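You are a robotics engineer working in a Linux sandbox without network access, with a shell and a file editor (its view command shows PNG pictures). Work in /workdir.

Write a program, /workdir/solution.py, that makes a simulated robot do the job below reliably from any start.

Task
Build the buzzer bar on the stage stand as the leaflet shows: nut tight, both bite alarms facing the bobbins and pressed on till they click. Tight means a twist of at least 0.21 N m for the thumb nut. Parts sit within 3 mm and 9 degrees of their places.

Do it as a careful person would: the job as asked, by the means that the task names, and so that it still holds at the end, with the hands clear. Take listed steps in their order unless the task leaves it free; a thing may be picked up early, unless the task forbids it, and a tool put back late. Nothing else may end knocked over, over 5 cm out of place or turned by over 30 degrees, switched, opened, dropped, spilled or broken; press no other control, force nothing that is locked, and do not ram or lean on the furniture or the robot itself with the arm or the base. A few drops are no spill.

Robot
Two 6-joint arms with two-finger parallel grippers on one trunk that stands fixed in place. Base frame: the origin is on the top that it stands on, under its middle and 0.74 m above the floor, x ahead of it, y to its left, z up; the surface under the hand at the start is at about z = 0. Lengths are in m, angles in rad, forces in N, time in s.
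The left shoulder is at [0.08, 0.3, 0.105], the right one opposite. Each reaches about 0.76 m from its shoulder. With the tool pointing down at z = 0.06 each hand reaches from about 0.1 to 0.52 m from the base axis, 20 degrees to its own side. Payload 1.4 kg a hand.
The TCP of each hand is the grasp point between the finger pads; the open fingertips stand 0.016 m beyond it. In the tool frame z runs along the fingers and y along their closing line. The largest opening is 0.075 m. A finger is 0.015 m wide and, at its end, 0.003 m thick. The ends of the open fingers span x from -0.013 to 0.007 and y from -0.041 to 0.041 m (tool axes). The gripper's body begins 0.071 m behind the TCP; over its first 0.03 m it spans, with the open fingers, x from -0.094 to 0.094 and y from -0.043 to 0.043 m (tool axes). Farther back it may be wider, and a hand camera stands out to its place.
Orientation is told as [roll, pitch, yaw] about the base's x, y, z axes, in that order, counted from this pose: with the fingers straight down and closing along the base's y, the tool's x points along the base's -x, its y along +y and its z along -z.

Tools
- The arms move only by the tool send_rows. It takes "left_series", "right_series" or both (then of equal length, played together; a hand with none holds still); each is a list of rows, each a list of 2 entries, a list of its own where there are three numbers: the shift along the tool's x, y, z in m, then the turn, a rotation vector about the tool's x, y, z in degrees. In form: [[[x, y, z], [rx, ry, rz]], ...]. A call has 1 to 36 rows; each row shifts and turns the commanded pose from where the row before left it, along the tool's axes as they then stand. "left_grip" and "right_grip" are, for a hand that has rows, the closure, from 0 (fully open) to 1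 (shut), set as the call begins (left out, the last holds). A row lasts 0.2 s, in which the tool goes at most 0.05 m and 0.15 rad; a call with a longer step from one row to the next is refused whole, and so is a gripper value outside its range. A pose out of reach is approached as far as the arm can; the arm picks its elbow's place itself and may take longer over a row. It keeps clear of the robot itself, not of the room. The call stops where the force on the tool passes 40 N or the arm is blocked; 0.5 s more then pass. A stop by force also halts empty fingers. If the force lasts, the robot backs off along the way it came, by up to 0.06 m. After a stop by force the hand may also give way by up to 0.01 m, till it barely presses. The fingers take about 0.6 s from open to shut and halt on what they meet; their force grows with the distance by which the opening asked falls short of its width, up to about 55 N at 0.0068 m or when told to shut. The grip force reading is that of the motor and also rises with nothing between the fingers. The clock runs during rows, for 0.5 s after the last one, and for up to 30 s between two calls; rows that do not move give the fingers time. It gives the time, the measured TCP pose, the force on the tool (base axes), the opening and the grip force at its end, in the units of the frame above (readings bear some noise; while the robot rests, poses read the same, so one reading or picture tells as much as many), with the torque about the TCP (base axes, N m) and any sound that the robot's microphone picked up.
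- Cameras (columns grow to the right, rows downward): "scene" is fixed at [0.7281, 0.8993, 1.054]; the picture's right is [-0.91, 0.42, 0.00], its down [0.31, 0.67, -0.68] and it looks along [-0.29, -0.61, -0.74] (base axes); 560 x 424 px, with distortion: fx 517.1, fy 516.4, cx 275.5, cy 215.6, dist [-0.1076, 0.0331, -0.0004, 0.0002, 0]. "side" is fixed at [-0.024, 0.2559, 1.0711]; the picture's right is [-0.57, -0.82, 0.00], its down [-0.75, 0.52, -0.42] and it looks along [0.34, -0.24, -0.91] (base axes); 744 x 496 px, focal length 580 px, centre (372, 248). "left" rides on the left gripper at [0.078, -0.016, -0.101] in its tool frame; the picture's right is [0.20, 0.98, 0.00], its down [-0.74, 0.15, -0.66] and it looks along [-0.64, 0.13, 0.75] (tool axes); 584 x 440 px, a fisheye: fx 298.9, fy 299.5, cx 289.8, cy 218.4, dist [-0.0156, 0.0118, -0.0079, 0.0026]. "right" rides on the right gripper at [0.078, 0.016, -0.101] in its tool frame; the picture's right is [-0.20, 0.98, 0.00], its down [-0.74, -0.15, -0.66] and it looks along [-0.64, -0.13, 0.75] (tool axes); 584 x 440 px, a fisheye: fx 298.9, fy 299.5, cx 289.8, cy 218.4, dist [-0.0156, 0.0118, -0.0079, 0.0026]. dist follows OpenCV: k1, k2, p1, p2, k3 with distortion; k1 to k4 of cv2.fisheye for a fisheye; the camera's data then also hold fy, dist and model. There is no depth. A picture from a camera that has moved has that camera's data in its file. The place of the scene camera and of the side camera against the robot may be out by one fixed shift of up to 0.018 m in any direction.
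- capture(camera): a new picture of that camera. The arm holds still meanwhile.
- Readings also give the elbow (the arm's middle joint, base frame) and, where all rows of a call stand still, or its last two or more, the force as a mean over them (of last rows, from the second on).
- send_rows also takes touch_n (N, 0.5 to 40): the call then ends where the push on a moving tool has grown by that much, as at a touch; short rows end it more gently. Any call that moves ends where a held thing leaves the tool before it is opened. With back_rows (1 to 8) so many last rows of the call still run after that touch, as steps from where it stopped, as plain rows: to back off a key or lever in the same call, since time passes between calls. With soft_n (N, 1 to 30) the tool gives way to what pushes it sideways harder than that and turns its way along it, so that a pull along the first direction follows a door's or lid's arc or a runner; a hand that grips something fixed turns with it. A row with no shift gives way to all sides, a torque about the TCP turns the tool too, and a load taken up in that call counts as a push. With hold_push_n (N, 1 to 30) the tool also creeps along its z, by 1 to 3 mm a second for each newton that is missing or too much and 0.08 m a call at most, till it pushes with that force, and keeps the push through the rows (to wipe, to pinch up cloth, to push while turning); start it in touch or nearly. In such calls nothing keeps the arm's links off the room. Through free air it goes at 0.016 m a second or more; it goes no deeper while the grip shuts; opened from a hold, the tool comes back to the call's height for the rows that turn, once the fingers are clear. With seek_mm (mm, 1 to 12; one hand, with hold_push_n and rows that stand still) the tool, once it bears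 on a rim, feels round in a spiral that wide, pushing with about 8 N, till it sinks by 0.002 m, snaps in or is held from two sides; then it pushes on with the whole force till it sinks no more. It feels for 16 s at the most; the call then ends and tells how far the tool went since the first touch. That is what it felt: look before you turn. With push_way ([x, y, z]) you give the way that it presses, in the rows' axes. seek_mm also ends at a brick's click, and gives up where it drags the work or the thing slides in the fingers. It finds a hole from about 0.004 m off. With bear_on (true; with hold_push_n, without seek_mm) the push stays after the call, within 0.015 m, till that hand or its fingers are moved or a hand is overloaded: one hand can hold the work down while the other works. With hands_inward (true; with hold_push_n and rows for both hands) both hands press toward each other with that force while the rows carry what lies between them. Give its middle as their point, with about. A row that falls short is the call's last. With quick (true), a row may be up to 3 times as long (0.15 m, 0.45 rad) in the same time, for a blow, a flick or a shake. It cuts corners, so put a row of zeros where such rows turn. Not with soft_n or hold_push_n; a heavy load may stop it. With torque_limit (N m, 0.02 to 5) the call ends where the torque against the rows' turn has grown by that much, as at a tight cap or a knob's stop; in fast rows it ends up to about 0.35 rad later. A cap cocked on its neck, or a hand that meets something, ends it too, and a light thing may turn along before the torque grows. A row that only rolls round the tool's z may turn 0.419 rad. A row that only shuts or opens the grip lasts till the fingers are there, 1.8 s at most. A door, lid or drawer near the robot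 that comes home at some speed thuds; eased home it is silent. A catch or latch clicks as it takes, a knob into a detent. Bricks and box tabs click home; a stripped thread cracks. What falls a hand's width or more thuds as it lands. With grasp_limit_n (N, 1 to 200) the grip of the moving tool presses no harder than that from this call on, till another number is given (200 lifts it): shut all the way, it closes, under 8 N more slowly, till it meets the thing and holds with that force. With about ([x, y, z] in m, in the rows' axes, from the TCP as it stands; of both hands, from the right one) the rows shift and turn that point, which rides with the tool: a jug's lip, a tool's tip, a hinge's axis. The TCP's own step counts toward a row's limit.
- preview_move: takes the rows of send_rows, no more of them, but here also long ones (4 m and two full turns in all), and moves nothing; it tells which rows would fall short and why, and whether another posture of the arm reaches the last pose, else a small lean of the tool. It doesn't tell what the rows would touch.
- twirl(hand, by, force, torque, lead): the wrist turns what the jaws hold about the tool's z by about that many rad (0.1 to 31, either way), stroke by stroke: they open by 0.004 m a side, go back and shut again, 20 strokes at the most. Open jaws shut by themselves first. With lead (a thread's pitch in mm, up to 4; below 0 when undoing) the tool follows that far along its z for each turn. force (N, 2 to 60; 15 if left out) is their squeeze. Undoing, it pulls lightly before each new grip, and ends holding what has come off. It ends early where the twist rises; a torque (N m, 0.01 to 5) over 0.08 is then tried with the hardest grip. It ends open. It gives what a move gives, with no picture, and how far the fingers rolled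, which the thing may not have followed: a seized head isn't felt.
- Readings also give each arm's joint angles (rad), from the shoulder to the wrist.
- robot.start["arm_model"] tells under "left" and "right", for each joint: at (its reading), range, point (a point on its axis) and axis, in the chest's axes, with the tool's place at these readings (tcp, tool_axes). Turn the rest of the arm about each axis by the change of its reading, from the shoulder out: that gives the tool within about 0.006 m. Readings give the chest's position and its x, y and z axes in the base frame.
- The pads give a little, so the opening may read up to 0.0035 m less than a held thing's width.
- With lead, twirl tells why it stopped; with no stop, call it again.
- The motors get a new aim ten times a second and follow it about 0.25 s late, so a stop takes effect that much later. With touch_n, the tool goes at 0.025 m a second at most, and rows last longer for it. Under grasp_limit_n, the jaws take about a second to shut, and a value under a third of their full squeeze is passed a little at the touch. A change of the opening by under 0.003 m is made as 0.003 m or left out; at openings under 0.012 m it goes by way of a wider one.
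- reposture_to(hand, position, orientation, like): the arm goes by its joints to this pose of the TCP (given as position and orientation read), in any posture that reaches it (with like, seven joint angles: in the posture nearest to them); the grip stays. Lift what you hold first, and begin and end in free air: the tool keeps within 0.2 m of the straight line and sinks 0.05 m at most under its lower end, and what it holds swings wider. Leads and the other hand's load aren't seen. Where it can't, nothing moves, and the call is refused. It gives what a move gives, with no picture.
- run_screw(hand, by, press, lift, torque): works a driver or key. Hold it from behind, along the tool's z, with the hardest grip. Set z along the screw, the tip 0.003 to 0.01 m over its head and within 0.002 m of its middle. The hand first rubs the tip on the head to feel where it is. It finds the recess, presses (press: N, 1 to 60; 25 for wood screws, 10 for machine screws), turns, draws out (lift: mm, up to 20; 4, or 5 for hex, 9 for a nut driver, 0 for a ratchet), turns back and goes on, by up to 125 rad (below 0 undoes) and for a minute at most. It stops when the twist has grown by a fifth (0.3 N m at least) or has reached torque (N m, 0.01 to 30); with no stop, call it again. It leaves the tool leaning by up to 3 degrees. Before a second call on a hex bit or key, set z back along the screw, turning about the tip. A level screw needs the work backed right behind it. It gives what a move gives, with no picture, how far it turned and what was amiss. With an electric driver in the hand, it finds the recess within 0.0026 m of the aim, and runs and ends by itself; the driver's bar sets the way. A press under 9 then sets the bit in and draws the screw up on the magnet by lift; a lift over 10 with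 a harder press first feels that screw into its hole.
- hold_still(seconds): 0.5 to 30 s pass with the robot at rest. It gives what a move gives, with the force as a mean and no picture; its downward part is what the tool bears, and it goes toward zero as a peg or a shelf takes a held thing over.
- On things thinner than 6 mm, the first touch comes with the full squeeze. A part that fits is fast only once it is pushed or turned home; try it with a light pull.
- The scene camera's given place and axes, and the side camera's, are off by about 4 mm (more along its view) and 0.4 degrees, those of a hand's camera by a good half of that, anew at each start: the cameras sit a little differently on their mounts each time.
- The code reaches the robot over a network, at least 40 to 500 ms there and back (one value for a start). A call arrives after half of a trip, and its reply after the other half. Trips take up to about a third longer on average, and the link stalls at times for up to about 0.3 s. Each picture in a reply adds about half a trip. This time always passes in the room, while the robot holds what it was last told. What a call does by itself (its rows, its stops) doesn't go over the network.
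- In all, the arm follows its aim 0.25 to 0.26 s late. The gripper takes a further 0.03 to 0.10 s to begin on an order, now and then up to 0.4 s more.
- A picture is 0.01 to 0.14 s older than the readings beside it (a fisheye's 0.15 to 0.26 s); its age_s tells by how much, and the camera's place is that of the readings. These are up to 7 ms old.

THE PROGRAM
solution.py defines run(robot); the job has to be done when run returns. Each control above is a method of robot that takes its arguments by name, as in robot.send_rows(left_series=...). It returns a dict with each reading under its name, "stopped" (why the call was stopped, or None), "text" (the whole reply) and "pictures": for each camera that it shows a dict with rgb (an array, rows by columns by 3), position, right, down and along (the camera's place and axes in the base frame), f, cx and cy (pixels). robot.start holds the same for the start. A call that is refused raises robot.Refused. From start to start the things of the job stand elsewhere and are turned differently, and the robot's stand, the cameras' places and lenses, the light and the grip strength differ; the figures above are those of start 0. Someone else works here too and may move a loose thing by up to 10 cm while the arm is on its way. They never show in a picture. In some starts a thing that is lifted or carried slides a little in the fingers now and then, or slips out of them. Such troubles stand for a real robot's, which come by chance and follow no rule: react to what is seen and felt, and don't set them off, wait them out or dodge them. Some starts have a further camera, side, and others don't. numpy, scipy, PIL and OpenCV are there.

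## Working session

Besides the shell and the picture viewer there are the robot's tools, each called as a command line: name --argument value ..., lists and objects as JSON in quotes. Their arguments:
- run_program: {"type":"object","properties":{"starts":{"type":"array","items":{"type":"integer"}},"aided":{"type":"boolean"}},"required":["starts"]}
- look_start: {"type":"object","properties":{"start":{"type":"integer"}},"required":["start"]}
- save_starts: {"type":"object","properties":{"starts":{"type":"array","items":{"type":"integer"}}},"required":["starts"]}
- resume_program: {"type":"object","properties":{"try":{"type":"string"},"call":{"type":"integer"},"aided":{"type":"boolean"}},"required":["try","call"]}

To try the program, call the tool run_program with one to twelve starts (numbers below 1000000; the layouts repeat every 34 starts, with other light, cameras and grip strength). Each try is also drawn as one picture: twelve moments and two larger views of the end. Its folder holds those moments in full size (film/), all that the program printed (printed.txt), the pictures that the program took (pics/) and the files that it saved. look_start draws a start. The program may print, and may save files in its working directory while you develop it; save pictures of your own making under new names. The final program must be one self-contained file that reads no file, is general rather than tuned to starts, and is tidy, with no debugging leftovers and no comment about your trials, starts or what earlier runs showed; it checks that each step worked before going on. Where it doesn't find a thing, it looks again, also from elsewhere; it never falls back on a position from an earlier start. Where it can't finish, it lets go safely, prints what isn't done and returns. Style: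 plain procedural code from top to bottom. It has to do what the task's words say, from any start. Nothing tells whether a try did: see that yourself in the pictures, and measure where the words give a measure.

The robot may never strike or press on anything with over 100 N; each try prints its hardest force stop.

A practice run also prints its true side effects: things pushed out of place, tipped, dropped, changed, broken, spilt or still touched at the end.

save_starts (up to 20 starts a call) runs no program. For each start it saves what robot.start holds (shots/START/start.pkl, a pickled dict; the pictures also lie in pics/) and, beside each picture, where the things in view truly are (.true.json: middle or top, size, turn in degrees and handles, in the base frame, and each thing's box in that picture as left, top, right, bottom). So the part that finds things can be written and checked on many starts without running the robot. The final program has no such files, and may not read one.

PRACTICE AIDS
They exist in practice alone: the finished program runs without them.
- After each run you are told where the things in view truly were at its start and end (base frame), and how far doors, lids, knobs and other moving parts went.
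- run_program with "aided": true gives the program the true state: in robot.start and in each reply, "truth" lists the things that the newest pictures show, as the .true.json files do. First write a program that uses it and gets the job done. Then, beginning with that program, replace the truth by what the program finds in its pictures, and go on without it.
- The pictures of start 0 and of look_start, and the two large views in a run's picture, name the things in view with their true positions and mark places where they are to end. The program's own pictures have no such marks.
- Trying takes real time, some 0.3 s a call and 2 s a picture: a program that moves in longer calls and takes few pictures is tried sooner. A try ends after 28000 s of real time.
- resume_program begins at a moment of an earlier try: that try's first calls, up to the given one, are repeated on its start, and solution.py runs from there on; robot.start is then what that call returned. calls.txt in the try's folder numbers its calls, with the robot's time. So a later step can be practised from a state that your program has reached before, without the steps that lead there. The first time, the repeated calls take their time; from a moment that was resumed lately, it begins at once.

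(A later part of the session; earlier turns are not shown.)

```bash
cd /workdir; cat src/0_head.txt src/a_geom* src/b_solids* src/c_models*
```

```text
"""Builds the buzzer bar on the stage stand: bar, thumb nut, bobbin arms, snag ears, bite alarms, bobbins.

The hand cameras find the things by fitting solid models to the edges in their pictures. One Kalman filter learns
from these fits both where the things are and how far the arms' readings are out. Each part is picked up, set down
and gripped anew where it has to be, lined up over its post while the other hand watches, slid on and checked.
"""
import functools
import itertools
import math

import cv2
import numpy as np
from scipy.ndimage import distance_transform_edt
from scipy.spatial.transform import Rotation

MM = 0.001
DEG = math.pi / 180
HANDS = ("left", "right")
UP = np.array([0.0, 0.0, 1.0])


# ---------------------------------------------------------------- geometry

def shift(x=0.0, y=0.0, z=0.0):
    pose = np.eye(4)
    pose[:3, 3] = x, y, z
    return pose


def turn(axis, angle):
    """Turn about x, y or z (axis 0, 1, 2); an array of angles gives an array of poses."""
    angle = np.asarray(angle, float)
    pose = np.zeros(angle.shape + (4, 4))
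    i, j = (axis + 1) % 3, (axis + 2) % 3
    pose[..., axis, axis] = pose[..., 3, 3] = 1
    pose[..., i, i] = pose[..., j, j] = np.cos(angle)
    pose[..., j, i] = np.sin(angle)
    pose[..., i, j] = -np.sin(angle)
    return pose


def rot_x(angle):
    return turn(0, angle)


def rot_y(angle):
    return turn(1, angle)


def rot_z(angle):
    return turn(2, angle)


def inv(pose):
    out = np.zeros_like(pose)
    out[..., :3, :3] = np.swapaxes(pose[..., :3, :3], -1, -2)
    out[..., :3, 3] = -np.einsum("...ij,...j->...i", out[..., :3, :3], pose[..., :3, 3])
    out[..., 3, 3] = 1
    return out


def carry(pose, points):
    """Points (n, 3) given in a frame, told in the frame that the pose (or poses) is told in."""
    return np.asarray(points) @ np.swapaxes(pose[..., :3, :3], -1, -2) + pose[..., None, :3, 3]


def from_step(step):
    """The pose of a shift (first three numbers) and a rotation vector (last three)."""
    pose = shift(*step[:3])
    pose[:3, :3] = cv2.Rodrigues(np.array(step[3:6], float))[0]
    return pose


def to_step(pose):
    return np.r_[pose[:3, 3], Rotation.from_matrix(pose[:3, :3]).as_rotvec()]


def wrap(angle, period=2 * math.pi):
    return (angle + period / 2) % period - period / 2


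def unit(v):
    return v / (np.linalg.norm(v, axis=-1, keepdims=True) + 1e-12)


def yaw_of(pose):
    return math.atan2(pose[1, 0] - pose[0, 1], pose[0, 0] + pose[1, 1])


def level(x, y, z, yaw):
    return shift(x, y, z) @ rot_z(yaw)


# ---------------------------------------------------------------- the arms

DOWN = np.diag([-1.0, 1.0, -1.0, 1.0])
SIDE = {"left": 1, "right": -1}
SHOULDER_OUT, UPPER_ARM, FOREARM, WRIST, TCP = 0.02, 0.264, (-0.06, 0.245), 0.074, (0.044, 0.0, 0.1663)
JOINT_LOW = np.array([-2.2, -0.75, 0.45, -1.535, -1.45, -2.059])
JOINT_HIGH = np.array([2.2, 2.05, 3.05, 1.535, 1.45, 2.059])


def arm_base(hand):
    return np.array([0.06, 0.3 * SIDE[hand], 0.105])


def joint_frames(hand, q):
    """The frames of the six joints and of the tool, for joint angles of shape (..., 6)."""
    q = np.asarray(q, float)
    offsets = [arm_base(hand), (SHOULDER_OUT, 0, 0), (0, 0, UPPER_ARM), (FOREARM[0], 0, FOREARM[1]),
               (0, 0, WRIST), (0, 0, 0)]
    frames, pose = [], np.eye(4)
    for i, axis in enumerate((2, 1, 1, 1, 0, 2)):
        pose = pose @ shift(*offsets[i]) @ turn(axis, q[..., i])
        frames.append(pose)
    return frames + [pose @ shift(*TCP)]


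def tool_at(hand, q):
    return joint_frames(hand, q)[6]


def joints_for(hand, pose):
    """Joint angles for tool poses (..., 4, 4), and how far they stay from their limits."""
    axes = pose[..., :3, :3]
    wrist = pose[..., :3, 3] - axes @ np.array(TCP) - arm_base(hand)
    swing = np.arctan2(wrist[..., 1], wrist[..., 0])
    axes = rot_z(-swing)[..., :3, :3] @ axes
    pitch = np.arctan2(axes[..., 0, 2], axes[..., 2, 2])
    out = np.hypot(wrist[..., 0], wrist[..., 1]) - SHOULDER_OUT - WRIST * np.sin(pitch)
    up = wrist[..., 2] - WRIST * np.cos(pitch)
    fore = math.hypot(*FOREARM)
    bend = np.arccos(np.clip((out ** 2 + up ** 2 - UPPER_ARM ** 2 - fore ** 2) / (2 * UPPER_ARM * fore), -1, 1))
    shoulder = np.arctan2(out, up) - np.arctan2(fore * np.sin(bend), UPPER_ARM + fore * np.cos(bend))
    elbow = bend - math.atan2(*FOREARM)
    q = np.stack([swing, shoulder, elbow, wrap(pitch - shoulder - elbow), -np.arcsin(np.clip(axes[..., 1, 2], -1, 1)),
                  np.arctan2(axes[..., 1, 0], axes[..., 1, 1])], -1)
    return q, np.minimum(q - JOINT_LOW, JOINT_HIGH - q).min(-1)


def read_pose(reply, hand):
    pose = shift(*reply[hand + "_position"])
    pose[:3, :3] = Rotation.from_euler("xyz", reply[hand + "_orientation"]).as_matrix()
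    return pose @ DOWN


def camera_mount(hand):
    s = SIDE[hand]
    u, _, v = np.linalg.svd(np.array([[0.2 * s, -0.74, -0.644], [0.98, 0.153 * s, 0.132 * s], [0, -0.657, 0.754]]))
    pose = shift(0.078, -0.016 * s, -0.101)
    pose[:3, :3] = u @ v
    return pose


# ---------------------------------------------------------------- solids

PAINTS = ("table", "black", "grey", "steel", "red", "blue", "brass", "lime", "wood", "paper", "hand")
PAINT = {name: number for number, name in enumerate(PAINTS)}
STEEL, RED, BLUE = PAINT["steel"], PAINT["red"], PAINT["blue"]


def rect(x0, x1, y0, y1, z, corner=0.0):
    """A ring of points (mm) round a rectangle, with rounded corners if asked."""
    ring = []
    for k, (x, y) in enumerate(((x1 - corner, y1 - corner), (x0 + corner, y1 - corner),
                                (x0 + corner, y0 + corner), (x1 - corner, y0 + corner))):
        for a in (np.array([0, 0.5, 1]) + k) * math.pi / 2 if corner else [0]:
            ring.append((x + corner * math.cos(a), y + corner * math.sin(a), z))
    return np.array(ring)


def square(x, y, z, width):
    return rect(x - width / 2, x + width / 2, y - width / 2, y + width / 2, z)


def circle(x, y, z, width, count=16):
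    a = np.arange(count) * 2 * math.pi / count
    radius = width / (1 + math.cos(math.pi / count))
    return np.c_[x + radius * np.cos(a), y + radius * np.sin(a), np.full(count, z)]


def face_plane(corners, middle):
    spokes = corners - corners.mean(0)
    normal = unit(np.cross(spokes, np.roll(spokes, -1, 0)).sum(0))
    normal *= np.sign(normal @ (corners.mean(0) - middle))
    return np.r_[normal, (corners @ normal).max()]


def faces_of(rings):
    """The planes of the two ends, and row by row those of the sides, of a solid lofted through rings."""
    middle, count = rings.mean((0, 1)), rings.shape[1]
    sides = [[face_plane(np.array([a[i], a[(i + 1) % count], b[(i + 1) % count], b[i]]), middle) for i in range(count)]
             for a, b in zip(rings, rings[1:])]
    return [face_plane(rings[0], middle), face_plane(rings[-1], middle)], sides


def solid(paint, *rings, hole=None, pose=np.eye(4), edges=True):
    """A convex solid lofted through rings (mm), with a six-sided hull. A hole is a ring drawn on both end faces."""
    rings = np.array(rings, float)
    low, high = rings.min((0, 1)), rings.max((0, 1))
    hull = rings if rings.shape[:2] == (2, 4) else [rect(low[0], high[0], low[1], high[1], z) for z in (low[2], high[2])]
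    rings, hull = carry(pose, rings * MM), carry(pose, np.array(hull) * MM)
    levels, count = rings.shape[:2]
    ends, sides = faces_of(rings)
    lines = []
    for k, i in itertools.product(range(levels), range(count)):
        below, above = ends[0] if k == 0 else sides[k - 1][i], ends[1] if k == levels - 1 else sides[k][i]
        lines.append((rings[k, i], rings[k, (i + 1) % count], below[:3], above[:3], 0))
        if k < levels - 1:
            lines.append((rings[k, i], rings[k + 1, i], sides[k][i - 1][:3], sides[k][i][:3], int(count > 6)))
    if hole is not None:
        for end, ring in zip(ends, rings[[0, -1]]):
            rim = np.c_[hole[:, :2] * MM, np.full(len(hole), ring[0, 2])]
            lines += [(a, b, end[:3], end[:3], 2) for a, b in zip(rim, np.roll(rim, -1, 0))]
    hull_ends, hull_sides = faces_of(hull)
    middle = hull.mean((0, 1))
    return dict(paint=PAINT[paint], points=rings.reshape(-1, 3), planes=np.vstack([ends] + sides),
                lines=lines if edges else [], middle=middle, radius=np.linalg.norm(hull - middle, axis=2).max(),
                corners=hull.reshape(8, 3), walls=np.vstack([hull_ends] + hull_sides))


def block(paint, x0, x1, y0, y1, z0, z1, **more):
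    return solid(paint, rect(x0, x1, y0, y1, z0), rect(x0, x1, y0, y1, z1), **more)


def rod(paint, x, y, z0, z1, width, **more):
    return solid(paint, circle(x, y, z0, width), circle(x, y, z1, width), **more)


def model(solids, spacing=1.5 * MM):
    """Gathers solids into arrays, with sample points along all their edges."""
    shape = {key: np.array([s[key] for s in solids]) for key in ("paint", "middle", "radius", "corners", "walls")}
    points = np.vstack([s["points"] for s in solids])
    centre = (points.min(0) + points.max(0)) / 2
    shape.update(planes=[s["planes"] for s in solids], points=points, centre=centre,
                 size=np.linalg.norm(points - centre, axis=1).max())
    lines = [line + (number,) for number, s in enumerate(solids) for line in s["lines"]]
    if lines:
        a, b, first, second, kind, owner = (np.array(column) for column in zip(*lines))
        length = np.linalg.norm(b - a, axis=1)
        counts = np.maximum(1, np.round(length / spacing)).astype(int)
        line = np.repeat(np.arange(len(lines)), counts)
        share = np.concatenate([(np.arange(n) + 0.5) / n for n in counts])
        shape.update(at=a[line] + (b - a)[line] * share[:, None], way=unit(b - a)[line], first=first[line],
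                     second=second[line], kind=kind[line], owner=owner[line], length=(length / counts)[line])
    return shape


def cast(things, eye, rays):
    """For unit rays from an eye: distance to the first solid, its paint, and which of the (model, pose) pairs it is."""
    depth, paint, which = np.full(len(rays), np.inf), np.zeros(len(rays), int), np.full(len(rays), -1)
    for number, (shape, pose) in enumerate(things):
        origin, ways = (eye - pose[:3, 3]) @ pose[:3, :3], rays @ pose[:3, :3]
        toward = shape["middle"] - origin
        along = ways @ toward.T
        near = ((toward ** 2).sum(1) - np.maximum(along, 0) ** 2) < shape["radius"] ** 2
        for k in np.flatnonzero(near.any(0)):
            some = np.flatnonzero(near[:, k])
            planes = shape["planes"][k]
            slope = ways[some] @ planes[:, :3].T
            reach = (planes[:, 3] - planes[:, :3] @ origin) / np.where(slope == 0, 1e-12, slope)
            enter, leave = np.where(slope < 0, reach, 0).max(1), np.where(slope >= 0, reach, np.inf).min(1)
            hit = (enter > 0) & (enter < leave) & (enter < depth[some])
            depth[some[hit]], paint[some[hit]], which[some[hit]] = enter[hit], shape["paint"][k], number
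    return depth, paint, which


def mirrored(body, eye, rays):
    """The ways in which rays from an eye glance off a (model, pose) pair."""
    depths = [np.minimum(cast([body], eye + nudge, rays)[0], 9) for nudge in np.eye(4, 3) * 1e-6]
    normals = unit(np.array(depths[:3]).T - depths[3][:, None] + 1e-12)
    return rays - 2 * (rays * normals).sum(1, keepdims=True) * normals


# ---------------------------------------------------------------- cameras

def camera_pose(picture):
    u, _, v = np.linalg.svd(np.c_[picture["right"], picture["down"], picture["along"]])
    pose = shift(*picture["position"])
    pose[:3, :3] = u @ v
    return pose


def project(picture, points):
    """Pixels of points that are told in the camera's own frame."""
    x, y, z = points[..., 0], points[..., 1], points[..., 2]
    k = picture.get("dist", np.zeros(5))
    if picture.get("model") == "fisheye":
        off = np.hypot(x, y) + 1e-12
        angle = np.minimum(np.arctan2(off, z), 1.5)
        scale = angle * (1 + sum(k[i] * angle ** (2 * i + 2) for i in range(4))) / off
        a, b = x * scale, y * scale
    else:
        a, b = np.clip(x / np.maximum(z, 1e-6), -1.2, 1.2), np.clip(y / np.maximum(z, 1e-6), -1.2, 1.2)
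        r2 = a * a + b * b
        scale = 1 + r2 * (k[0] + r2 * (k[1] + r2 * k[4]))
        a, b = (a * scale + 2 * k[2] * a * b + k[3] * (r2 + 2 * a * a),
                b * scale + k[2] * (r2 + 2 * b * b) + 2 * k[3] * a * b)
    return np.stack([picture["f"] * a + picture["cx"], picture.get("fy", picture["f"]) * b + picture["cy"]], -1)


def rays_of(picture, pixels):
    """Unit rays, in the camera's own frame, through pixels."""
    focal = np.array([picture["f"], picture.get("fy", picture["f"])])
    flat = (pixels - [picture["cx"], picture["cy"]]) / focal
    for _ in range(4):
        if picture.get("model") == "fisheye":
            angle = np.linalg.norm(flat, axis=-1, keepdims=True) + 1e-9
            rays = np.concatenate([flat * np.sin(angle) / angle, np.cos(angle)], -1)
        else:
            rays = unit(np.concatenate([flat, np.ones_like(flat[..., :1])], -1))
        flat = flat + (pixels - project(picture, rays)) / focal
    return rays


def sample(image, pixels):
    """Values of an image at pixels of any shape (..., 2)."""
    flat = pixels.reshape(-1, 2).astype(np.float32)
    grid = np.vstack([flat, np.zeros((-len(flat) % 512, 2), np.float32)]).reshape(-1, 512, 2)
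    values = cv2.remap(image, grid, None, cv2.INTER_LINEAR, borderMode=cv2.BORDER_REPLICATE)
    return values.reshape((-1,) + image.shape[2:])[:len(flat)].reshape(pixels.shape[:-1] + image.shape[2:])


# ---------------------------------------------------------------- the things of the job
# Measures in mm. Seen from the front of the finished set, x runs to the right, y to the back and z up.

def stand_solids():
    washers = [rod("steel", 44 * i, 31.5 * j, 7.5, 8.4, 17.7) for i in (-1, 1) for j in (-1, 1)]
    return [block("black", -54.3, 54.3, -41.7, 41.7, 0, 7.5), *washers,
            solid("steel", circle(0, 0, 7.5, 34), circle(0, 0, 13.4, 34), circle(0, 0, 17.5, 22)),
            rod("steel", 0, 0, 17.5, 55.4, 21.8), rod("steel", 0, 0, 55.4, 61.5, 27),
            solid("steel", square(0, 0, 61.5, 11.9), square(0, 0, 71.4, 11.9), square(0, 0, 74.3, 8)),
            rod("steel", 0, 0, 74.3, 91, 7.7)]


def bar_solids():
    solids = [block("black", -14.3, 14.3, -14.3, 14.3, 0, 12.8, hole=square(0, 0, 0, 12.4))]
    for s in (-1, 1):
        a, b = np.array([13 * s, 1.8]), np.array([85 * s, -36])
        across = unit((b - a)[::-1] * [-1, 1]) * 6.4
        ring = np.array([a - across, b - across, b + across, a + across])
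        solids += [solid("black", np.c_[ring, [0] * 4], np.c_[ring, [12.8] * 4]), rod("black", 85 * s, -30, 0, 13, 29),
                   solid("steel", *(square(85 * s, -30, z, width) for z, width in ((13, 9.8), (40.5, 9.8), (43.6, 6))))]
    return solids


def arm_solids():
    return [block("steel", -12.7, 12.7, -12.7, 12.7, 0.2, 7.5, hole=square(0, 0, 0, 11.1)),
            block("steel", -4.7, 4.7, -50.5, -12, 0.8, 6.2), solid("steel", circle(0, -58, 1, 19), circle(0, -58, 7.7, 17.9)),
            rod("steel", 0, -58, 7.7, 27.2, 4.1)]


def ears_solids():
    rods = [part for x in (-18, 18) for part in (rod("grey", x, 24, 6.6, 112, 5.2), rod("lime", x, 24, 112, 119.3, 6.7))]
    return [block("black", -12.7, 12.7, -12.7, 14.5, 0, 6.8, hole=square(0, 0, 0, 10.9)),
            block("black", -23.5, 23.5, 13.6, 29.7, 0, 6.6), *rods]


def alarm_solids(colour):
    horns = [solid("grey", rect(*sorted((4.1 * s, 21 * s)), -11.4, 11.4, 62.5),
                   rect(*sorted((14.9 * s, 20 * s)), -11.4, 11.4, 85.5)) for s in (-1, 1)]
    body = solid("grey", rect(-18.5, 18.5, -11.5, 11.5, 13.6, 1.5), rect(-20.7, 20.7, -13.7, 13.7, 16.4, 2.9),
                 rect(-20.7, 20.7, -13.7, 13.7, 62.5, 2.9))
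    knobs = [rod("steel", x, 45, 13.7, 19.5, 10, pose=rot_x(math.pi / 2), edges=False) for x in (-10, 10)]
    return [block(colour, -10.7, 10.7, -10.7, 10.7, 0, 13.6, hole=square(0, 0, 0, 11)), body, *horns, *knobs]


def bobbin_solids(colour):
    return [rod("steel", 0, 0, 0, 4.5, 19.4), rod(colour, 0, 0, 4.5, 22.6, 19),
            rod("steel", 0, 0, 22.6, 26.6, 19.4, hole=circle(0, 0, 0, 5.6, 10))]


def nut_solids():
    return [rod("brass", 0, 0, 0.2, 11.6, 29.1, hole=circle(0, 0, 0, 8.5, 10))]


def peg_solids():
    return [block("wood", -34.6, 34.6, -34.6, 34.6, 0, 11), rod("wood", 0, 0, 11, 22.6, 7)]


def leaflet_solids():
    return [block("paper", -210, 210, 0, 3, 0, 305, pose=shift(0, -0.0965, 0.002) @ rot_x(-30 * DEG)),
            solid("paper", rect(-170, 170, -80, 96, 0), rect(-170, 170, 15, 20, 180), edges=False),
            block("paper", -210, 210, -92, 96, 0, 1.5, edges=False)]


WALL = model([block("table", -900, 900, 105, 200, 0, 900, edges=False)])


# ---------------------------------------------------------------- the robot's shape

OPEN = 0.075
# Cuts through a finger: z, the span in x, and the thickness. The first set encloses it, the second traces its tip.
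FINGER_CUTS = ((16, -7, 6.5, 3.4), (-4, -23, 7, 6.5), (-35, -46, 9, 15), (-48, -66, 9, 20), (-56, -100, 9, 24),
               (-69, -100, 9, 24))
TIP_CUTS = ((16, -5.2, 5.4, 3.3), (3.7, -16.3, 4.7, 5.0), (-30, -38.7, 9.7, 10.3))


def finger_solids(cuts, side, inner=0.0):
    rings = [[(x1, side * inner, z), (x1, side * (inner + thick), z), (x0, side * (inner + thick), z), (x0, side * inner, z)]
             for z, x0, x1, thick in cuts]
    return [solid("hand", a, b) for a, b in zip(rings, rings[1:])]


def palm_solids(hand):
    camera = camera_mount(hand)
    return [block("hand", -92, 7, -45, 45, -95, -62), rod("hand", -44, 0, -150, -95, 62),
            block("hand", -16, 16, -16, 16, -34, -2, pose=camera),
            solid("hand", *([(x, y + j, z + k) for j, k in ((-7, -7), (7, -7), (7, 7), (-7, 7))]
                            for x, y, z in ((-15, 0, -125), (80, -16 * SIDE[hand], -118))))]


def pillar(radius, z0, z1):
    """An eight-sided pillar, made of blocks."""
    return [block("hand", -radius, radius, -0.42 * radius, 0.42 * radius, z0, z1, pose=rot_z(k * math.pi / 4), edges=False)
            for k in range(4)]


FINGERS = {side: model(finger_solids(FINGER_CUTS, side)) for side in (-1, 1)}
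OPEN_TIPS = model(finger_solids(TIP_CUTS, -1, 37.8) + finger_solids(TIP_CUTS, 1, 37.8))
PALMS = {hand: model(palm_solids(hand)) for hand in HANDS}
LINKS = [model([block("hand", *size, edges=False) for size in sizes]) for sizes in (
    [(-35, 55, -45, 45, -50, 35)],
    [(-30, 30, -33, 33, -20, 215), (-34, 34, -45, 45, 215, 298)],
    [(-90, 30, -33, 33, -32, 40), (-88, -32, -30, 30, 40, 190), (-92, -28, -40, 40, 190, 278)],
    [(-90, 30, -33, 33, 20, 106)],
    [(-36, 36, -32, 32, -32, 20)])]
TRUNK = model(pillar(55, 0, 48) + pillar(46, 48, 112) + [rod("hand", 0, 0, 112, 900, 60, edges=False)])
MOUNT = model([block("hand", -46, 46, -48, 48, 0, 66, edges=False), block("hand", -54, 56, -106, 106, 0, 6, edges=False)])
SHOULDER = model(pillar(60, 55, 305))


def hand_bodies(hand, tool, opening):
    return [(FINGERS[side], tool @ shift(0, side * opening / 2, 0)) for side in (-1, 1)] + [(PALMS[hand], tool)]


# ---------------------------------------------------------------- the set as the leaflet shows it

def lying(shape, x, y):
    """The pose in which a shape rests on the table, tilted by some degrees about x, then y."""
    tilt = rot_y(y * DEG) @ rot_x(x * DEG)
    return shift(0, 0, -carry(tilt, shape["points"])[:, 2].min()) @ tilt


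def kind(solids, clear, tilts=(), steady=1, toppled=(), turns=1, spacing=1.5 * MM, slack=(0.0, 0.0, 0.006), least=45):
    """A sort of thing: its shape, the share of its edges that shows in a clear sight of it, the ways it usually lies,
    how many of them need no prop, the ways it lies after a fall (degrees about x, then y), how many turns about z
    leave it the same, by what shift, turn and share of its distance a fit of it may be out, and the least length
    of edges (pixels) that tells it from the background."""
    shape = model(solids, spacing)
    rests = [lying(shape, *tilt) for tilt in (*tilts, *toppled)]
    return dict(shape=shape, clear=clear, steady=steady, usual=1 + len(tilts), rests=[np.eye(4)] + rests,
                turns=turns, slack=slack, least=least)


ALARM_TILTS = ((81, 0), (97, 0), (68, 0))
ALARM_FALLS = ((-90, 0), (0, 90), (0, -90), (180, 0))
EARS_FALLS = ((-91, 0), (106, 0), (97, 68), (97, -68), (180, 89), (180, -89))
ARM_FALLS = ((91, 86), (91, -86), (168, 70), (168, -70), (-164, 0))
KINDS = {
    "leaflet": kind(leaflet_solids(), 0.88, spacing=8 * MM),
    "stand": kind(stand_solids(), 0.73, turns=2),
    "bar": kind(bar_solids(), 0.7),
    "ears": kind(ears_solids(), 0.84, toppled=EARS_FALLS),
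    "red alarm": kind(alarm_solids("red"), 0.73, ALARM_TILTS, 2, ALARM_FALLS),
    "blue alarm": kind(alarm_solids("blue"), 0.73, ALARM_TILTS, 2, ALARM_FALLS),
    "peg block": kind(peg_solids(), 0.68, turns=4, slack=(4 * MM, 4 * DEG, 0.02)),
    "nut": kind(nut_solids(), 0.85, toppled=[(90, 0)], turns=24, slack=(0.0, 0.0, 0.012)),
    "red bobbin": kind(bobbin_solids("red"), 0.7, toppled=[(90, 0)], turns=24, slack=(0.0, DEG, 0.018)),
    "blue bobbin": kind(bobbin_solids("blue"), 0.7, toppled=[(90, 0)], turns=24, slack=(0.0, DEG, 0.018)),
    "arm": kind(arm_solids(), 0.57, toppled=ARM_FALLS, slack=(0.2 * MM, 0.7 * DEG, 0.025), least=130),
}
PAIRS = ("peg block", "ears", "arm")
```

```bash
cd /workdir; cat src/d_edges.py src/e_world.py
```

```text
# ---------------------------------------------------------------- fitting a model to a picture

# Each paint against the table's colour: lightness, blueness and greenness, and how much they vary.
PAINT_TONE = np.array([[1.0, 0.0, 0.0], [0.2, 0.1, 0.0], [0.5, 0.3, 0.0], [1.0, 0.35, 0.0], [0.55, -0.7, -0.4],
                       [0.9, 1.3, -0.1], [0.7, -0.7, 0.25], [1.1, -0.3, 0.6], [1.45, 0.05, 0.05], [1.9, 0.7, 0.0],
                       [0.45, 0.25, 0.0]])
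PAINT_SPREAD = np.array([[0.2, 0.05, 0.03], [0.1, 0.1, 0.03], [0.2, 0.15, 0.03], [0.7, 0.25, 0.05], [0.3, 0.3, 0.15],
                         [0.5, 0.5, 0.15], [0.5, 0.3, 0.1], [0.5, 0.4, 0.2], [0.2, 0.1, 0.06], [0.7, 0.4, 0.1],
                         [0.25, 0.15, 0.03]])
CHANNEL_GAIN = np.array([1.0, 1.3, 2.0], np.float32)


def pixel_rays(picture, step):
    rows, columns = picture["rgb"].shape[:2]
    grid = np.stack(np.meshgrid(np.arange(0, columns, step), np.arange(0, rows, step)), -1) + (step - 1) / 2
    return rays_of(picture, grid)


def make_view(picture, camera, blockers):
    """A picture's colours against the table's, and for each pixel how far the robot lets it see."""
    rows, columns = picture["rgb"].shape[:2]
    rays = pixel_rays(picture, 4)
    ways = rays.reshape(-1, 3) @ camera[:3, :3].T
    free = np.minimum(cast(blockers, camera[:3, 3], ways)[0], 9).reshape(rays.shape[:2]).astype(np.float32)
    if picture.get("model") == "fisheye":
        free[rays[..., 2] < math.cos(1.0)] = 0
    small = cv2.resize(picture["rgb"], free.shape[::-1], interpolation=cv2.INTER_AREA).reshape(-1, 3).astype(np.float32)
    ground = camera[:2, 3] + ways[:, :2] * (camera[2, 3] / np.maximum(-ways[:, 2], 1e-3))[:, None]
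    red, green, blue = small.T
    woody = (free.ravel() > 8) & (red > 1.1 * green) & (green > 1.08 * blue) & (blue > 0.33 * red) & (red > 30)
    near = woody & (np.linalg.norm(ground - [0.33, 0.08], axis=1) < 0.45)
    chosen = small[near] if near.sum() > 300 else small[woody] if woody.sum() > 50 else np.array([[130.0, 95.0, 65.0]])
    bright = chosen.sum(1)
    table = np.median(chosen / bright[:, None], axis=0) * np.median(bright)
    mix = np.array([[1, 1, 1], [-3, 0, 3], [-1.5, 3, -1.5]]) / 3 / table
    tone = cv2.transform(picture["rgb"].astype(np.float32), mix.astype(np.float32))
    free = cv2.resize(cv2.erode(free, np.ones((3, 3))), None, fx=4, fy=4, interpolation=cv2.INTER_NEAREST)
    free = np.ascontiguousarray(free[:rows, :columns])
    free[:3] = free[-3:] = free[:, :3] = free[:, -3:] = 0
    return dict(picture=picture, tone=tone, free=free, blurred={})


def blurred(view, scale):
    scale = 0.7 * 1.5 ** round(math.log(max(scale, 0.7) / 0.7, 1.5))
    if scale not in view["blurred"]:
        view["blurred"][scale] = cv2.GaussianBlur(view["tone"], (0, 0), scale)
    return view["blurred"][scale]


def outline(view, shape, pose, others, most):
    """The edge samples that a model at this pose (in the camera's frame) should show, and what they should look like."""
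    picture, axes = view["picture"], pose[:3, :3]
    at = carry(pose, shape["at"])
    first, second = (((shape[key] @ axes.T) * at).sum(1) < 0 for key in ("first", "second"))
    keep = np.flatnonzero(np.where(shape["kind"] == 1, first != second, first | second))
    pixel = project(picture, at[keep])
    along = (project(picture, at[keep] + 1e-4 * shape["way"][keep] @ axes.T) - pixel) / 1e-4
    length = np.linalg.norm(along, axis=1) * shape["length"][keep]
    stride = max(length.sum() / (2.5 * most), 2.0)
    some = np.flatnonzero(np.diff(np.floor(np.cumsum(length) / stride), prepend=0) > 0)
    keep, pixel, across = keep[some], pixel[some], unit(along[some])[:, ::-1] * [1, -1]
    span = np.maximum(length[some], stride)
    distance = np.linalg.norm(at[keep], axis=1)
    rays = rays_of(picture, np.vstack([pixel, pixel - 1.5 * across, pixel + 1.5 * across]))
    depth, paint, which = (a.reshape(3, -1) for a in cast([(shape, pose)] + others, np.zeros(3), rays))
    hidden = (depth[0] < distance - 2 * MM) | ((depth[1:] < distance - 6 * MM) & (which[1:] > 0)).any(0)
    same, own = paint[1] == paint[2], shape["paint"][shape["owner"][keep]]
    thin = (which[1:] != 0).all(0)
    step = np.abs(np.minimum(depth[1], 9) - np.minimum(depth[2], 9)) > 3 * MM
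    weight = np.where(same, np.where(own == PAINT["steel"], np.where(step, 0.5, 0.35), 0.15), 1.0)
    weight[same & np.isin(own, [PAINT["black"], PAINT["hand"]])] = 0
    dull = np.isin(paint[1:], [PAINT["black"], PAINT["grey"], PAINT["hand"]]).all(0)
    weight[dull & ~same] = 0.3
    weight[shape["kind"][keep] == 2] = 0.4
    shown = ~hidden & ~thin & (weight > 0)
    contrast = PAINT_TONE[paint[2]] - PAINT_TONE[paint[1]]
    sure = np.abs(contrast) > np.hypot(PAINT_SPREAD[paint[1]], PAINT_SPREAD[paint[2]])
    sign = np.where(sure, np.sign(contrast), 0)
    loose = np.where(sure, 0, np.where(sure[:, 1:].any(1, keepdims=True), [0.45, 0.3, 0.3], [0.8, 0.6, 0.3]))
    fields = dict(index=keep, at=shape["at"][keep], across=across, weight=weight, span=span,
                  sign=(sign * CHANNEL_GAIN).astype(np.float32), loose=(loose * CHANNEL_GAIN).astype(np.float32))
    covered = hidden & (which[0] > 0) & (weight > 0)
    return dict({key: value[shown] for key, value in fields.items()}, bare=shown.sum() / (shown.sum() + covered.sum() + 1e-9))


def edge_strength(before, after, sign, loose):
    change = after - before
    wanted = np.maximum(change * sign, 0) + np.abs(change) * loose
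    return np.sqrt((wanted * wanted).sum(-1)) / (0.35 + 0.5 * np.abs(before[..., 0] + after[..., 0]))


def moved(pose, steps):
    """Poses after small steps (n, 6): a shift, and a turn about the pose's origin, both in the outer frame's axes."""
    poses = np.tile(pose, (len(steps), 1, 1))
    poses[:, :3, :3] = Rotation.from_rotvec(steps[:, 3:]).as_matrix() @ pose[:3, :3]
    poses[:, :3, 3] += steps[:, :3]
    return poses


def pixel_slopes(picture, pose, points):
    """Pixels of a model's points and their derivatives (n, 2, 6) by a small step of the pose."""
    at = carry(pose, points)
    pixel = project(picture, at)
    by_shift = np.stack([(project(picture, at + 1e-5 * e) - pixel) / 1e-5 for e in np.eye(3)], -1)
    return pixel, np.concatenate([by_shift, np.cross((at - pose[:3, 3])[:, None], by_shift)], -1)


def root_of(cov):
    values, vectors = np.linalg.eigh(cov)
    return vectors * np.sqrt(np.maximum(values, 1e-14))


def rate_poses(view, marks, poses, scale):
    """How well the picture's edges agree with the marks at each pose, from 0 to 1."""
    at = carry(poses, marks["at"]).astype(np.float32)
    pixel = project(view["picture"], at)
    image, reach = blurred(view, 0.6 * scale), marks["across"] * max(scale, 1.3)
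    strength = edge_strength(sample(image, pixel - reach), sample(image, pixel + reach), marks["sign"], marks["loose"])
    seen = sample(view["free"], pixel) > np.linalg.norm(at, axis=-1)
    return np.where(seen, strength ** 2 / (strength ** 2 + 0.22 ** 2), 0.35) @ marks["weight"] / marks["weight"].sum()


def search_steps(view, marks, pose, root, rng):
    """The few best steps, in units of the prior's root, found from coarse to fine."""
    slopes = pixel_slopes(view["picture"], pose, marks["at"])[1] @ root
    values, vectors = np.linalg.eigh(np.einsum("nij,nik->jk", slopes, slopes) / len(slopes))
    spread = np.sqrt(np.maximum(values, 1e-9))
    if spread.max() < 1.5:
        return [np.zeros(6)]
    size = np.ptp(project(view["picture"], carry(pose, marks["at"])), axis=0).max()
    scale = float(np.clip(spread.max() / 2.5, 1.5, np.clip(size / 14, 2, 7)))
    count = int(np.clip(8 * np.prod(np.maximum(1, 2 * spread / scale)), 150, 3000))
    tries = np.vstack([np.zeros(6), rng.normal(size=(count, 6)) * 1.3]) * np.where(spread > 0.4 * scale, 1, 0.2)
    while True:
        marks_won = rate_poses(view, marks, moved(pose, tries @ (root @ vectors).T), scale) - 0.004 * (tries ** 2).sum(1)
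        best = []
        for k in np.argsort(-marks_won)[:200]:
            if len(best) < (6 if scale > 3 else 3) and all(np.linalg.norm((tries[k] - b) * spread) > 1.7 * scale for b in best):
                best.append(tries[k])
        if scale < 1.6:
            return [vectors @ b for b in best]
        reach = 1 / np.sqrt(1 + (spread / (0.7 * scale)) ** 2)
        tries = np.vstack([best] + [b + rng.normal(size=(70, 6)) * reach for b in best])
        scale = max(1.5, scale / 1.5)


def find_edges(view, marks, pose, reach):
    """For each mark: the places (pixels along its normal) and strengths of the edges near it, and its slopes."""
    pixel, slopes = pixel_slopes(view["picture"], pose, marks["at"])
    across = marks["across"]
    places = np.arange(-reach - 1, reach + 1.25, 0.5)
    line = pixel[:, None] + places[:, None] * across[:, None]
    sideways = across[:, None, ::-1] * [1.3, -1.3]
    profile = sum(sample(blurred(view, 0.7), line + k * sideways) for k in (-1, 0, 1)) / 3
    before, after, sign, loose = profile[:, :-4], profile[:, 4:], marks["sign"][:, None], marks["loose"][:, None]
    strength = edge_strength(before, after, sign, loose)
    steep = strength * (0.35 + 0.5 * np.abs(before[..., 0] + after[..., 0]))
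    a, b, c = steep[:, :-2], steep[:, 1:-1], steep[:, 2:]
    peak = (b > a) & (b >= c)
    places = places[3:-3] + np.where(peak, 0.25 * (a - c) / np.minimum(a - 2 * b + c, -1e-9), 0)
    distance = np.linalg.norm(carry(pose, marks["at"]), axis=1)
    seen = sample(view["free"], pixel) > distance
    return places, np.where(peak, strength[:, 1:-1], 0), np.einsum("ni,nij->nj", across, slopes), seen


def match_edges(places, strengths, expected, width):
    """Where each mark's edge most likely lies, and how surely."""
    power = strengths ** 2 / (strengths ** 2 + 0.25 ** 2) * np.maximum(strengths - 0.04, 0)
    odds = power * np.exp(-0.5 * ((places - expected[:, None]) / width) ** 2)
    total = odds.sum(1) + 1e-12
    return (odds * places).sum(1) / total, total / (total + 0.012)


def polish(view, shape, pose, others, root, step):
    """Refines a step on the edges; tells the share of the edges found and what they say about the step."""
    for reach, widths in ((6, (2.5, 1.8, 1.3, 1.0)), (4, (1.2, 0.9, 0.8, 0.8))):
        now = moved(pose, (root @ step)[None])[0]
        marks = outline(view, shape, now, others, 350)
        if len(marks["at"]) < 8:
            return None
        places, strengths, slopes, seen = find_edges(view, marks, now, reach)
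        slopes, start = slopes @ root, step
        worth = marks["weight"] * seen * np.minimum(marks["span"], 10)
        for width in widths:
            found, sure = match_edges(places, strengths, slopes @ (step - start), width)
            weights = worth * sure / 10 / 0.6 ** 2
            facts = slopes.T @ (slopes * weights[:, None])
            pull = slopes.T @ (weights * (found + slopes @ start))
            step = np.linalg.solve(facts + np.eye(6), pull)
    if worth.sum() < 12:
        return None
    share = worth @ sure / worth.sum()
    whole = marks["weight"] @ np.minimum(marks["span"], 10)
    return dict(step=step, facts=facts, pull=pull, share=share, length=worth.sum(), seen=worth.sum() / whole, bare=marks["bare"],
                merit=(share - 0.5) * math.sqrt(worth.sum() / whole) - 0.004 * step @ step,
                pose=moved(pose, (root @ step)[None])[0])


def fit_model(view, shape, pose, others, root, rng):
    """The best fit of a model near a pose in the camera's frame; the root tells how far it may be off."""
    marks = outline(view, shape, pose, others, 90)
    if len(marks["at"]) < 8:
        return None
    fits = [polish(view, shape, pose, others, root, step) for step in search_steps(view, marks, pose, root, rng)]
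    return max((fit for fit in fits if fit), key=lambda fit: fit["merit"], default=None)


# ---------------------------------------------------------------- telling paints apart

# Each paint's log lightness, blueness and greenness against the table near it, and how much they vary.
PAINT_HUE = np.array([[-0.05, 0.0, 0.0], [-1.9, 0.1, -0.02], [-1.0, 0.2, -0.02], [-0.25, 0.26, -0.04], [-0.9, -1.1, -0.5],
                      [-0.8, 1.1, -0.28], [-0.85, -0.87, 0.23], [0.0, -0.25, 0.45], [0.3, 0.02, 0.02], [0.6, 0.41, -0.07]])
PAINT_RANGE = np.array([[0.16, 0.05, 0.018], [0.65, 0.25, 0.06], [0.6, 0.22, 0.045], [0.55, 0.17, 0.035], [0.7, 0.45, 0.18],
                        [0.7, 0.4, 0.11], [0.45, 0.25, 0.08], [0.45, 0.22, 0.12], [0.13, 0.06, 0.018], [0.4, 0.09, 0.025]])


def evidence(view):
    """For each paint, how strongly each pixel speaks for it (up to 1) or against it (down to -1)."""
    if "evidence" not in view:
        tone = blurred(view, 0.7)
        light = np.maximum(tone[..., 0], 0.02)
        hue = [np.log(light), tone[..., 1] / (light + 0.1), tone[..., 2] / (light + 0.1)]
        woody = np.float32((np.abs(hue[1]) < 0.1) & (np.abs(hue[0] + 0.3) < 0.9))
        small = [cv2.resize(a, None, fx=0.125, fy=0.125, interpolation=cv2.INTER_AREA) for a in (hue[0] * woody, woody)]
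        ground = cv2.GaussianBlur(small[0], (0, 0), 6) / (cv2.GaussianBlur(small[1], (0, 0), 6) + 0.02)
        hue[0] = hue[0] - cv2.resize(ground, light.shape[::-1])
        odds = np.array([-sum(2.5 * np.log1p(((a - m) / (2 * s)) ** 2) + math.log(s) for a, m, s in zip(hue, mean.tolist(), spread.tolist()))
                         for mean, spread in zip(PAINT_HUE, PAINT_RANGE)])
        odds[0] = np.maximum(odds[0], odds[PAINT["wood"]] - 2)
        odds[STEEL] = np.maximum(odds[STEEL], odds[PAINT["paper"]] - 1)
        rival = np.maximum(odds[0], odds.max(0) - 3)
        view["evidence"] = np.clip((odds - rival) / 2, -1, 1)
        view["evidence"][0] = np.clip((odds[0] - odds[1:].max(0)) / 2, -1, 1)
    return view["evidence"]


def agreement(view, shape, pose, others, up=None):
    """How well the colours agree, from -1 to 1, where a model at this pose (in the camera's frame) would show:
    over all of it, and on the paints that tell it from its like. Given the way up, steel that mirrors the table hardly counts."""
    corners = project(view["picture"], carry(pose, shape["points"]))
    low, high = np.maximum(corners.min(0), 0), np.minimum(corners.max(0), np.array(view["free"].shape[::-1]) - 1)
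    pixels = np.stack(np.meshgrid(*np.linspace(low, high, 48).T), -1).reshape(-1, 2)
    depth, paint, which = cast([(shape, pose)] + others, np.zeros(3), rays_of(view["picture"], pixels))
    shown = (which == 0) & (sample(view["free"], pixels) > depth)
    if shown.sum() < 12:
        return 0.0, 0.0
    columns, rows = np.round(pixels[shown]).astype(int).T
    marks, paint = evidence(view)[:, rows, columns], paint[shown]
    weights = np.bincount(paint)[paint] ** -0.5
    if up is not None:
        weights[(paint == STEEL) & (mirrored((shape, pose), np.zeros(3), rays_of(view["picture"], pixels[shown])) @ up < 0)] *= 0.05
    side = 1.0 * (paint == RED) - (paint == BLUE)
    colour = side @ (np.maximum(marks[RED], 0) - np.maximum(marks[BLUE], 0)) / (np.abs(side).sum() + 10)
    return weights @ marks[paint, np.arange(len(paint))] / weights.sum(), colour


def facing(view, pose, others):
    """How strongly the bright knobs and letters bear out (up to 1) or deny (down to -1) that an alarm at this pose
    (in the camera's frame) is the right way round."""
    toward = unit(carry(pose, [[0, 0, 0.04]])[0]) @ pose[:3, 1]
    at = carry(pose, np.stack(np.meshgrid(np.arange(-16, 17), -13.7 * np.sign(toward), np.arange(22, 57)), -1)[0] * MM)
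    pixels, distance = project(view["picture"], at), np.linalg.norm(at, axis=-1)
    free = np.minimum(sample(view["free"], pixels), cast(others, np.zeros(3), unit(at).reshape(-1, 3))[0].reshape(distance.shape))
    if abs(toward) < 0.3 or distance.mean() > 0.4 or (free > distance)[3:-3, 4:-4].mean() < 0.9:
        return 0.0
    face = np.log(sample(blurred(view, 0.7), pixels)[..., 0] + 0.08)
    bright = cv2.morphologyEx(face, cv2.MORPH_TOPHAT, np.ones((13, 13)))[4:-4, 5:-5]
    return toward * np.clip((min(np.percentile(half, 90) for half in np.split(bright, [12])) - 0.3) / 0.2, -1, 1)


# ---------------------------------------------------------------- what is known: one Kalman filter for arms and things
# An arm's errors: joint offsets, its base, its tool, its camera, a wobble that changes as it moves, and sag.

OFFSET, BASE, TOOL, LENS, WOBBLE, SAG = (slice(k, k + 6) for k in range(0, 36, 6))
WOBBLE_SPREAD = np.r_[[0.6 * MM] * 3, [0.15 * DEG] * 3]
ARM_SPREAD = np.r_[np.array([0.7, 1.0, 1.0, 4.0, 3.0, 2.0]) * DEG, np.array([14, 14, 9]) * MM, [0.6 * DEG] * 3,
                   [1.5 * MM] * 3, [0.4 * DEG] * 3, [2.5 * MM] * 3, [0.5 * DEG] * 3, WOBBLE_SPREAD,
                   np.array([0.001, 0.3, 0.3, 0.5, 0.5, 0.001]) * DEG]
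TIME_ALLOWED = 2700


def new_world(robot):
    names = [name for name in KINDS for _ in range(2 if name in PAIRS else 1)] + ["nut"]
    size = len(ARM_SPREAD)
    things = [dict(KINDS[name], name=name, holder=None, seat=None, last=0, failures=[], fallen=False, give=0.0,
                   at=slice(2 * size + 6 * k, 2 * size + 6 * k + 6)) for k, name in enumerate(names)]
    arms = {}
    for k, hand in enumerate(HANDS):
        read = read_pose(robot.start, hand)
        arms[hand] = dict(hand=hand, error=np.zeros(size), at=slice(k * size, (k + 1) * size), aim=read, read=read,
                          q=joints_for(hand, read)[0], opening=robot.start[hand + "_grip_width"], load=None,
                          offset=np.zeros(6), studied=False, mount=inv(read) @ camera_pose(robot.start["pictures"][hand]))
    world = dict(robot=robot, rng=np.random.default_rng(1), arms=arms, things=things[:-1], probe=things[-1],
                 reply=robot.start, looks=0, clicked=False, leniency=0.0)
    forget(world)
    return world


def forget(world):
    """Forgets all that was seen. What was learnt of the arms' errors stays, as a first guess only."""
    for thing in world["things"] + [world["probe"]]:
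        thing.update(pose=None, sure=False, sights=0, hint=None, facing=0.0)
    for arm in world["arms"].values():
        arm["checks"] = 0
    world["cov"] = np.diag(np.r_[ARM_SPREAD, ARM_SPREAD, np.zeros(6 * len(world["things"]) + 6)] ** 2)


def overdue(world):
    return world["reply"]["t"] > TIME_ALLOWED


def named(world, name):
    return [thing for thing in world["things"] if thing["name"] == name]


def partner(world, arm):
    return next(other for other in world["arms"].values() if other is not arm)


def true_joints(q, error):
    lean = np.cumsum(q[..., 1:4], -1)
    loads = np.stack([0 * q[..., 0], np.sin(lean[..., 0]), np.sin(lean[..., 1]), np.sin(lean[..., 2]),
                      np.sin(q[..., 4]), 0 * q[..., 0]], -1)
    return q + error[OFFSET] + error[SAG] * loads


def true_ends(hand, error):
    """What the errors put before and after the arm's own kinematics."""
    base = shift(*arm_base(hand))
    return base @ from_step(error[BASE]) @ inv(base), from_step(error[TOOL] + error[WOBBLE])


def frames_of(arm, q, error=None):
    """Where the links and the tool truly are when the joints read q."""
    error = arm["error"] if error is None else error
    before, after = true_ends(arm["hand"], error)
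    frames = [before @ frame for frame in joint_frames(arm["hand"], true_joints(q, error))]
    return frames[:6] + [frames[6] @ after]


def tool_of(arm, error=None):
    return frames_of(arm, arm["q"], error)[6]


def lens_of(arm, error=None):
    return arm["mount"] @ from_step((arm["error"] if error is None else error)[LENS])


def camera_of(arm, error=None):
    return tool_of(arm, error) @ lens_of(arm, error)


def joints_to(arm, tools):
    """The joint readings that truly put the tool at these poses, and how far they stay from their limits."""
    before, after = true_ends(arm["hand"], arm["error"])
    q = wanted = joints_for(arm["hand"], inv(before) @ tools @ inv(after))[0]
    for _ in range(2):
        q = q + wanted - true_joints(q, arm["error"])
    return q, np.minimum(q - JOINT_LOW, JOINT_HIGH - q).min(-1)


def pose_of(world, thing):
    return tool_of(world["arms"][thing["holder"]]) @ thing["pose"] if thing["holder"] else thing["pose"]


def adjoint(pose):
    """Turns a small step told in a pose's own frame into the same motion told in the outer frame."""
    axes = pose[:3, :3]
    return np.block([[axes, np.cross(pose[:3, 3], axes.T).T], [np.zeros((3, 3)), axes]])


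def arm_twist(world, arm, frame_of):
    """How a frame on an arm moves (6 rows) with each of the filter's numbers."""
    twist, back = np.zeros((6, len(world["cov"]))), inv(frame_of(arm))
    change = np.array([frame_of(arm, arm["error"] + 1e-6 * e) @ back for e in np.eye(len(ARM_SPREAD))]) / 1e-6
    twist[:, arm["at"]] = np.c_[change[:, :3, 3], change[:, 2, 1], change[:, 0, 2], change[:, 1, 0]].T
    return twist


def twist_of(world, thing):
    twist = np.zeros((6, len(world["cov"])))
    if thing["holder"]:
        twist = arm_twist(world, world["arms"][thing["holder"]], tool_of)
    twist[:, thing["at"]] = adjoint(pose_of(world, thing))
    return twist


def put(world, thing, pose, spread, axes, follows=None, holder=None):
    """Sets a thing's pose, in the room or in a hand. It shares the doubt of what it follows, and has a spread
    of its own along and about the axes of a given frame."""
    cov, at = world["cov"], thing["at"]
    rows = np.zeros((6, len(cov))) if follows is None else adjoint(inv(pose)) @ follows
    shared = rows @ cov
    cov[at], cov[:, at] = shared, shared.T
    cov[at, at] = shared @ rows.T
    thing.update(pose=pose, holder=holder, sure=True)
    loosen(world, thing, spread, axes)


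def loosen(world, thing, spread, axes):
    root = adjoint(inv(thing["pose"]) @ axes) * spread
    root[5] *= thing["turns"] < 8
    world["cov"][thing["at"], thing["at"]] += root @ root.T


def reframe(world, thing, change):
    """Tells a thing's pose by another frame on it, as where it is taken for one of its twins."""
    cov, at, rows = world["cov"], thing["at"], adjoint(inv(change))
    cov[at] = rows @ cov[at]
    cov[:, at] = cov[:, at] @ rows.T
    thing["pose"] = thing["pose"] @ change


def learn(world, rows, facts, pull):
    """The filter's update, from what was learnt about some combinations (rows) of its numbers."""
    cov = world["cov"]
    shared = cov @ rows.T
    gain = shared @ np.linalg.inv(np.eye(len(rows)) + facts @ rows @ shared)
    change = gain @ pull
    cov -= gain @ facts @ shared.T
    cov[:] = (cov + cov.T) / 2
    for arm in world["arms"].values():
        arm["error"] = arm["error"] + change[arm["at"]]
    for thing in world["things"] + [world["probe"]]:
        if thing["pose"] is not None:
            thing["pose"] = thing["pose"] @ from_step(change[thing["at"]])


def note_pose(world, arm, read):
    """Takes in a new reading of the tool's pose. The farther the arm went, the less is left of its old wobble."""
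    q = joints_for(arm["hand"], read)[0]
    travel = np.abs(q - arm["q"]).max()
    keep = math.exp(-travel / 0.4 - min(travel / 0.03, 0.15))
    at = np.arange(len(world["cov"]))[arm["at"]][WOBBLE]
    world["cov"][at] *= keep
    world["cov"][:, at] *= keep
    world["cov"][at, at] += (1 - keep ** 2) * WOBBLE_SPREAD ** 2
    arm["error"][WOBBLE] *= keep
    arm.update(read=read, q=q)


def mount_of(arm):
    """The place on the table under an arm's shoulder."""
    return shift(*arm_base(arm["hand"])[:2] + arm["error"][BASE][:2])


def fixtures(world):
    """The arms' mounts, and the trunk that stands between them."""
    drift = np.mean([arm["error"][BASE][:2] for arm in world["arms"].values()], axis=0)
    return [(TRUNK, shift(*drift))] + [(MOUNT, mount_of(arm)) for arm in world["arms"].values()]


def arm_bodies(arm, q=None, opening=None):
    frames = frames_of(arm, arm["q"] if q is None else q)
    return list(zip(LINKS, frames)) + hand_bodies(arm["hand"], frames[6], arm["opening"] if opening is None else opening)
```

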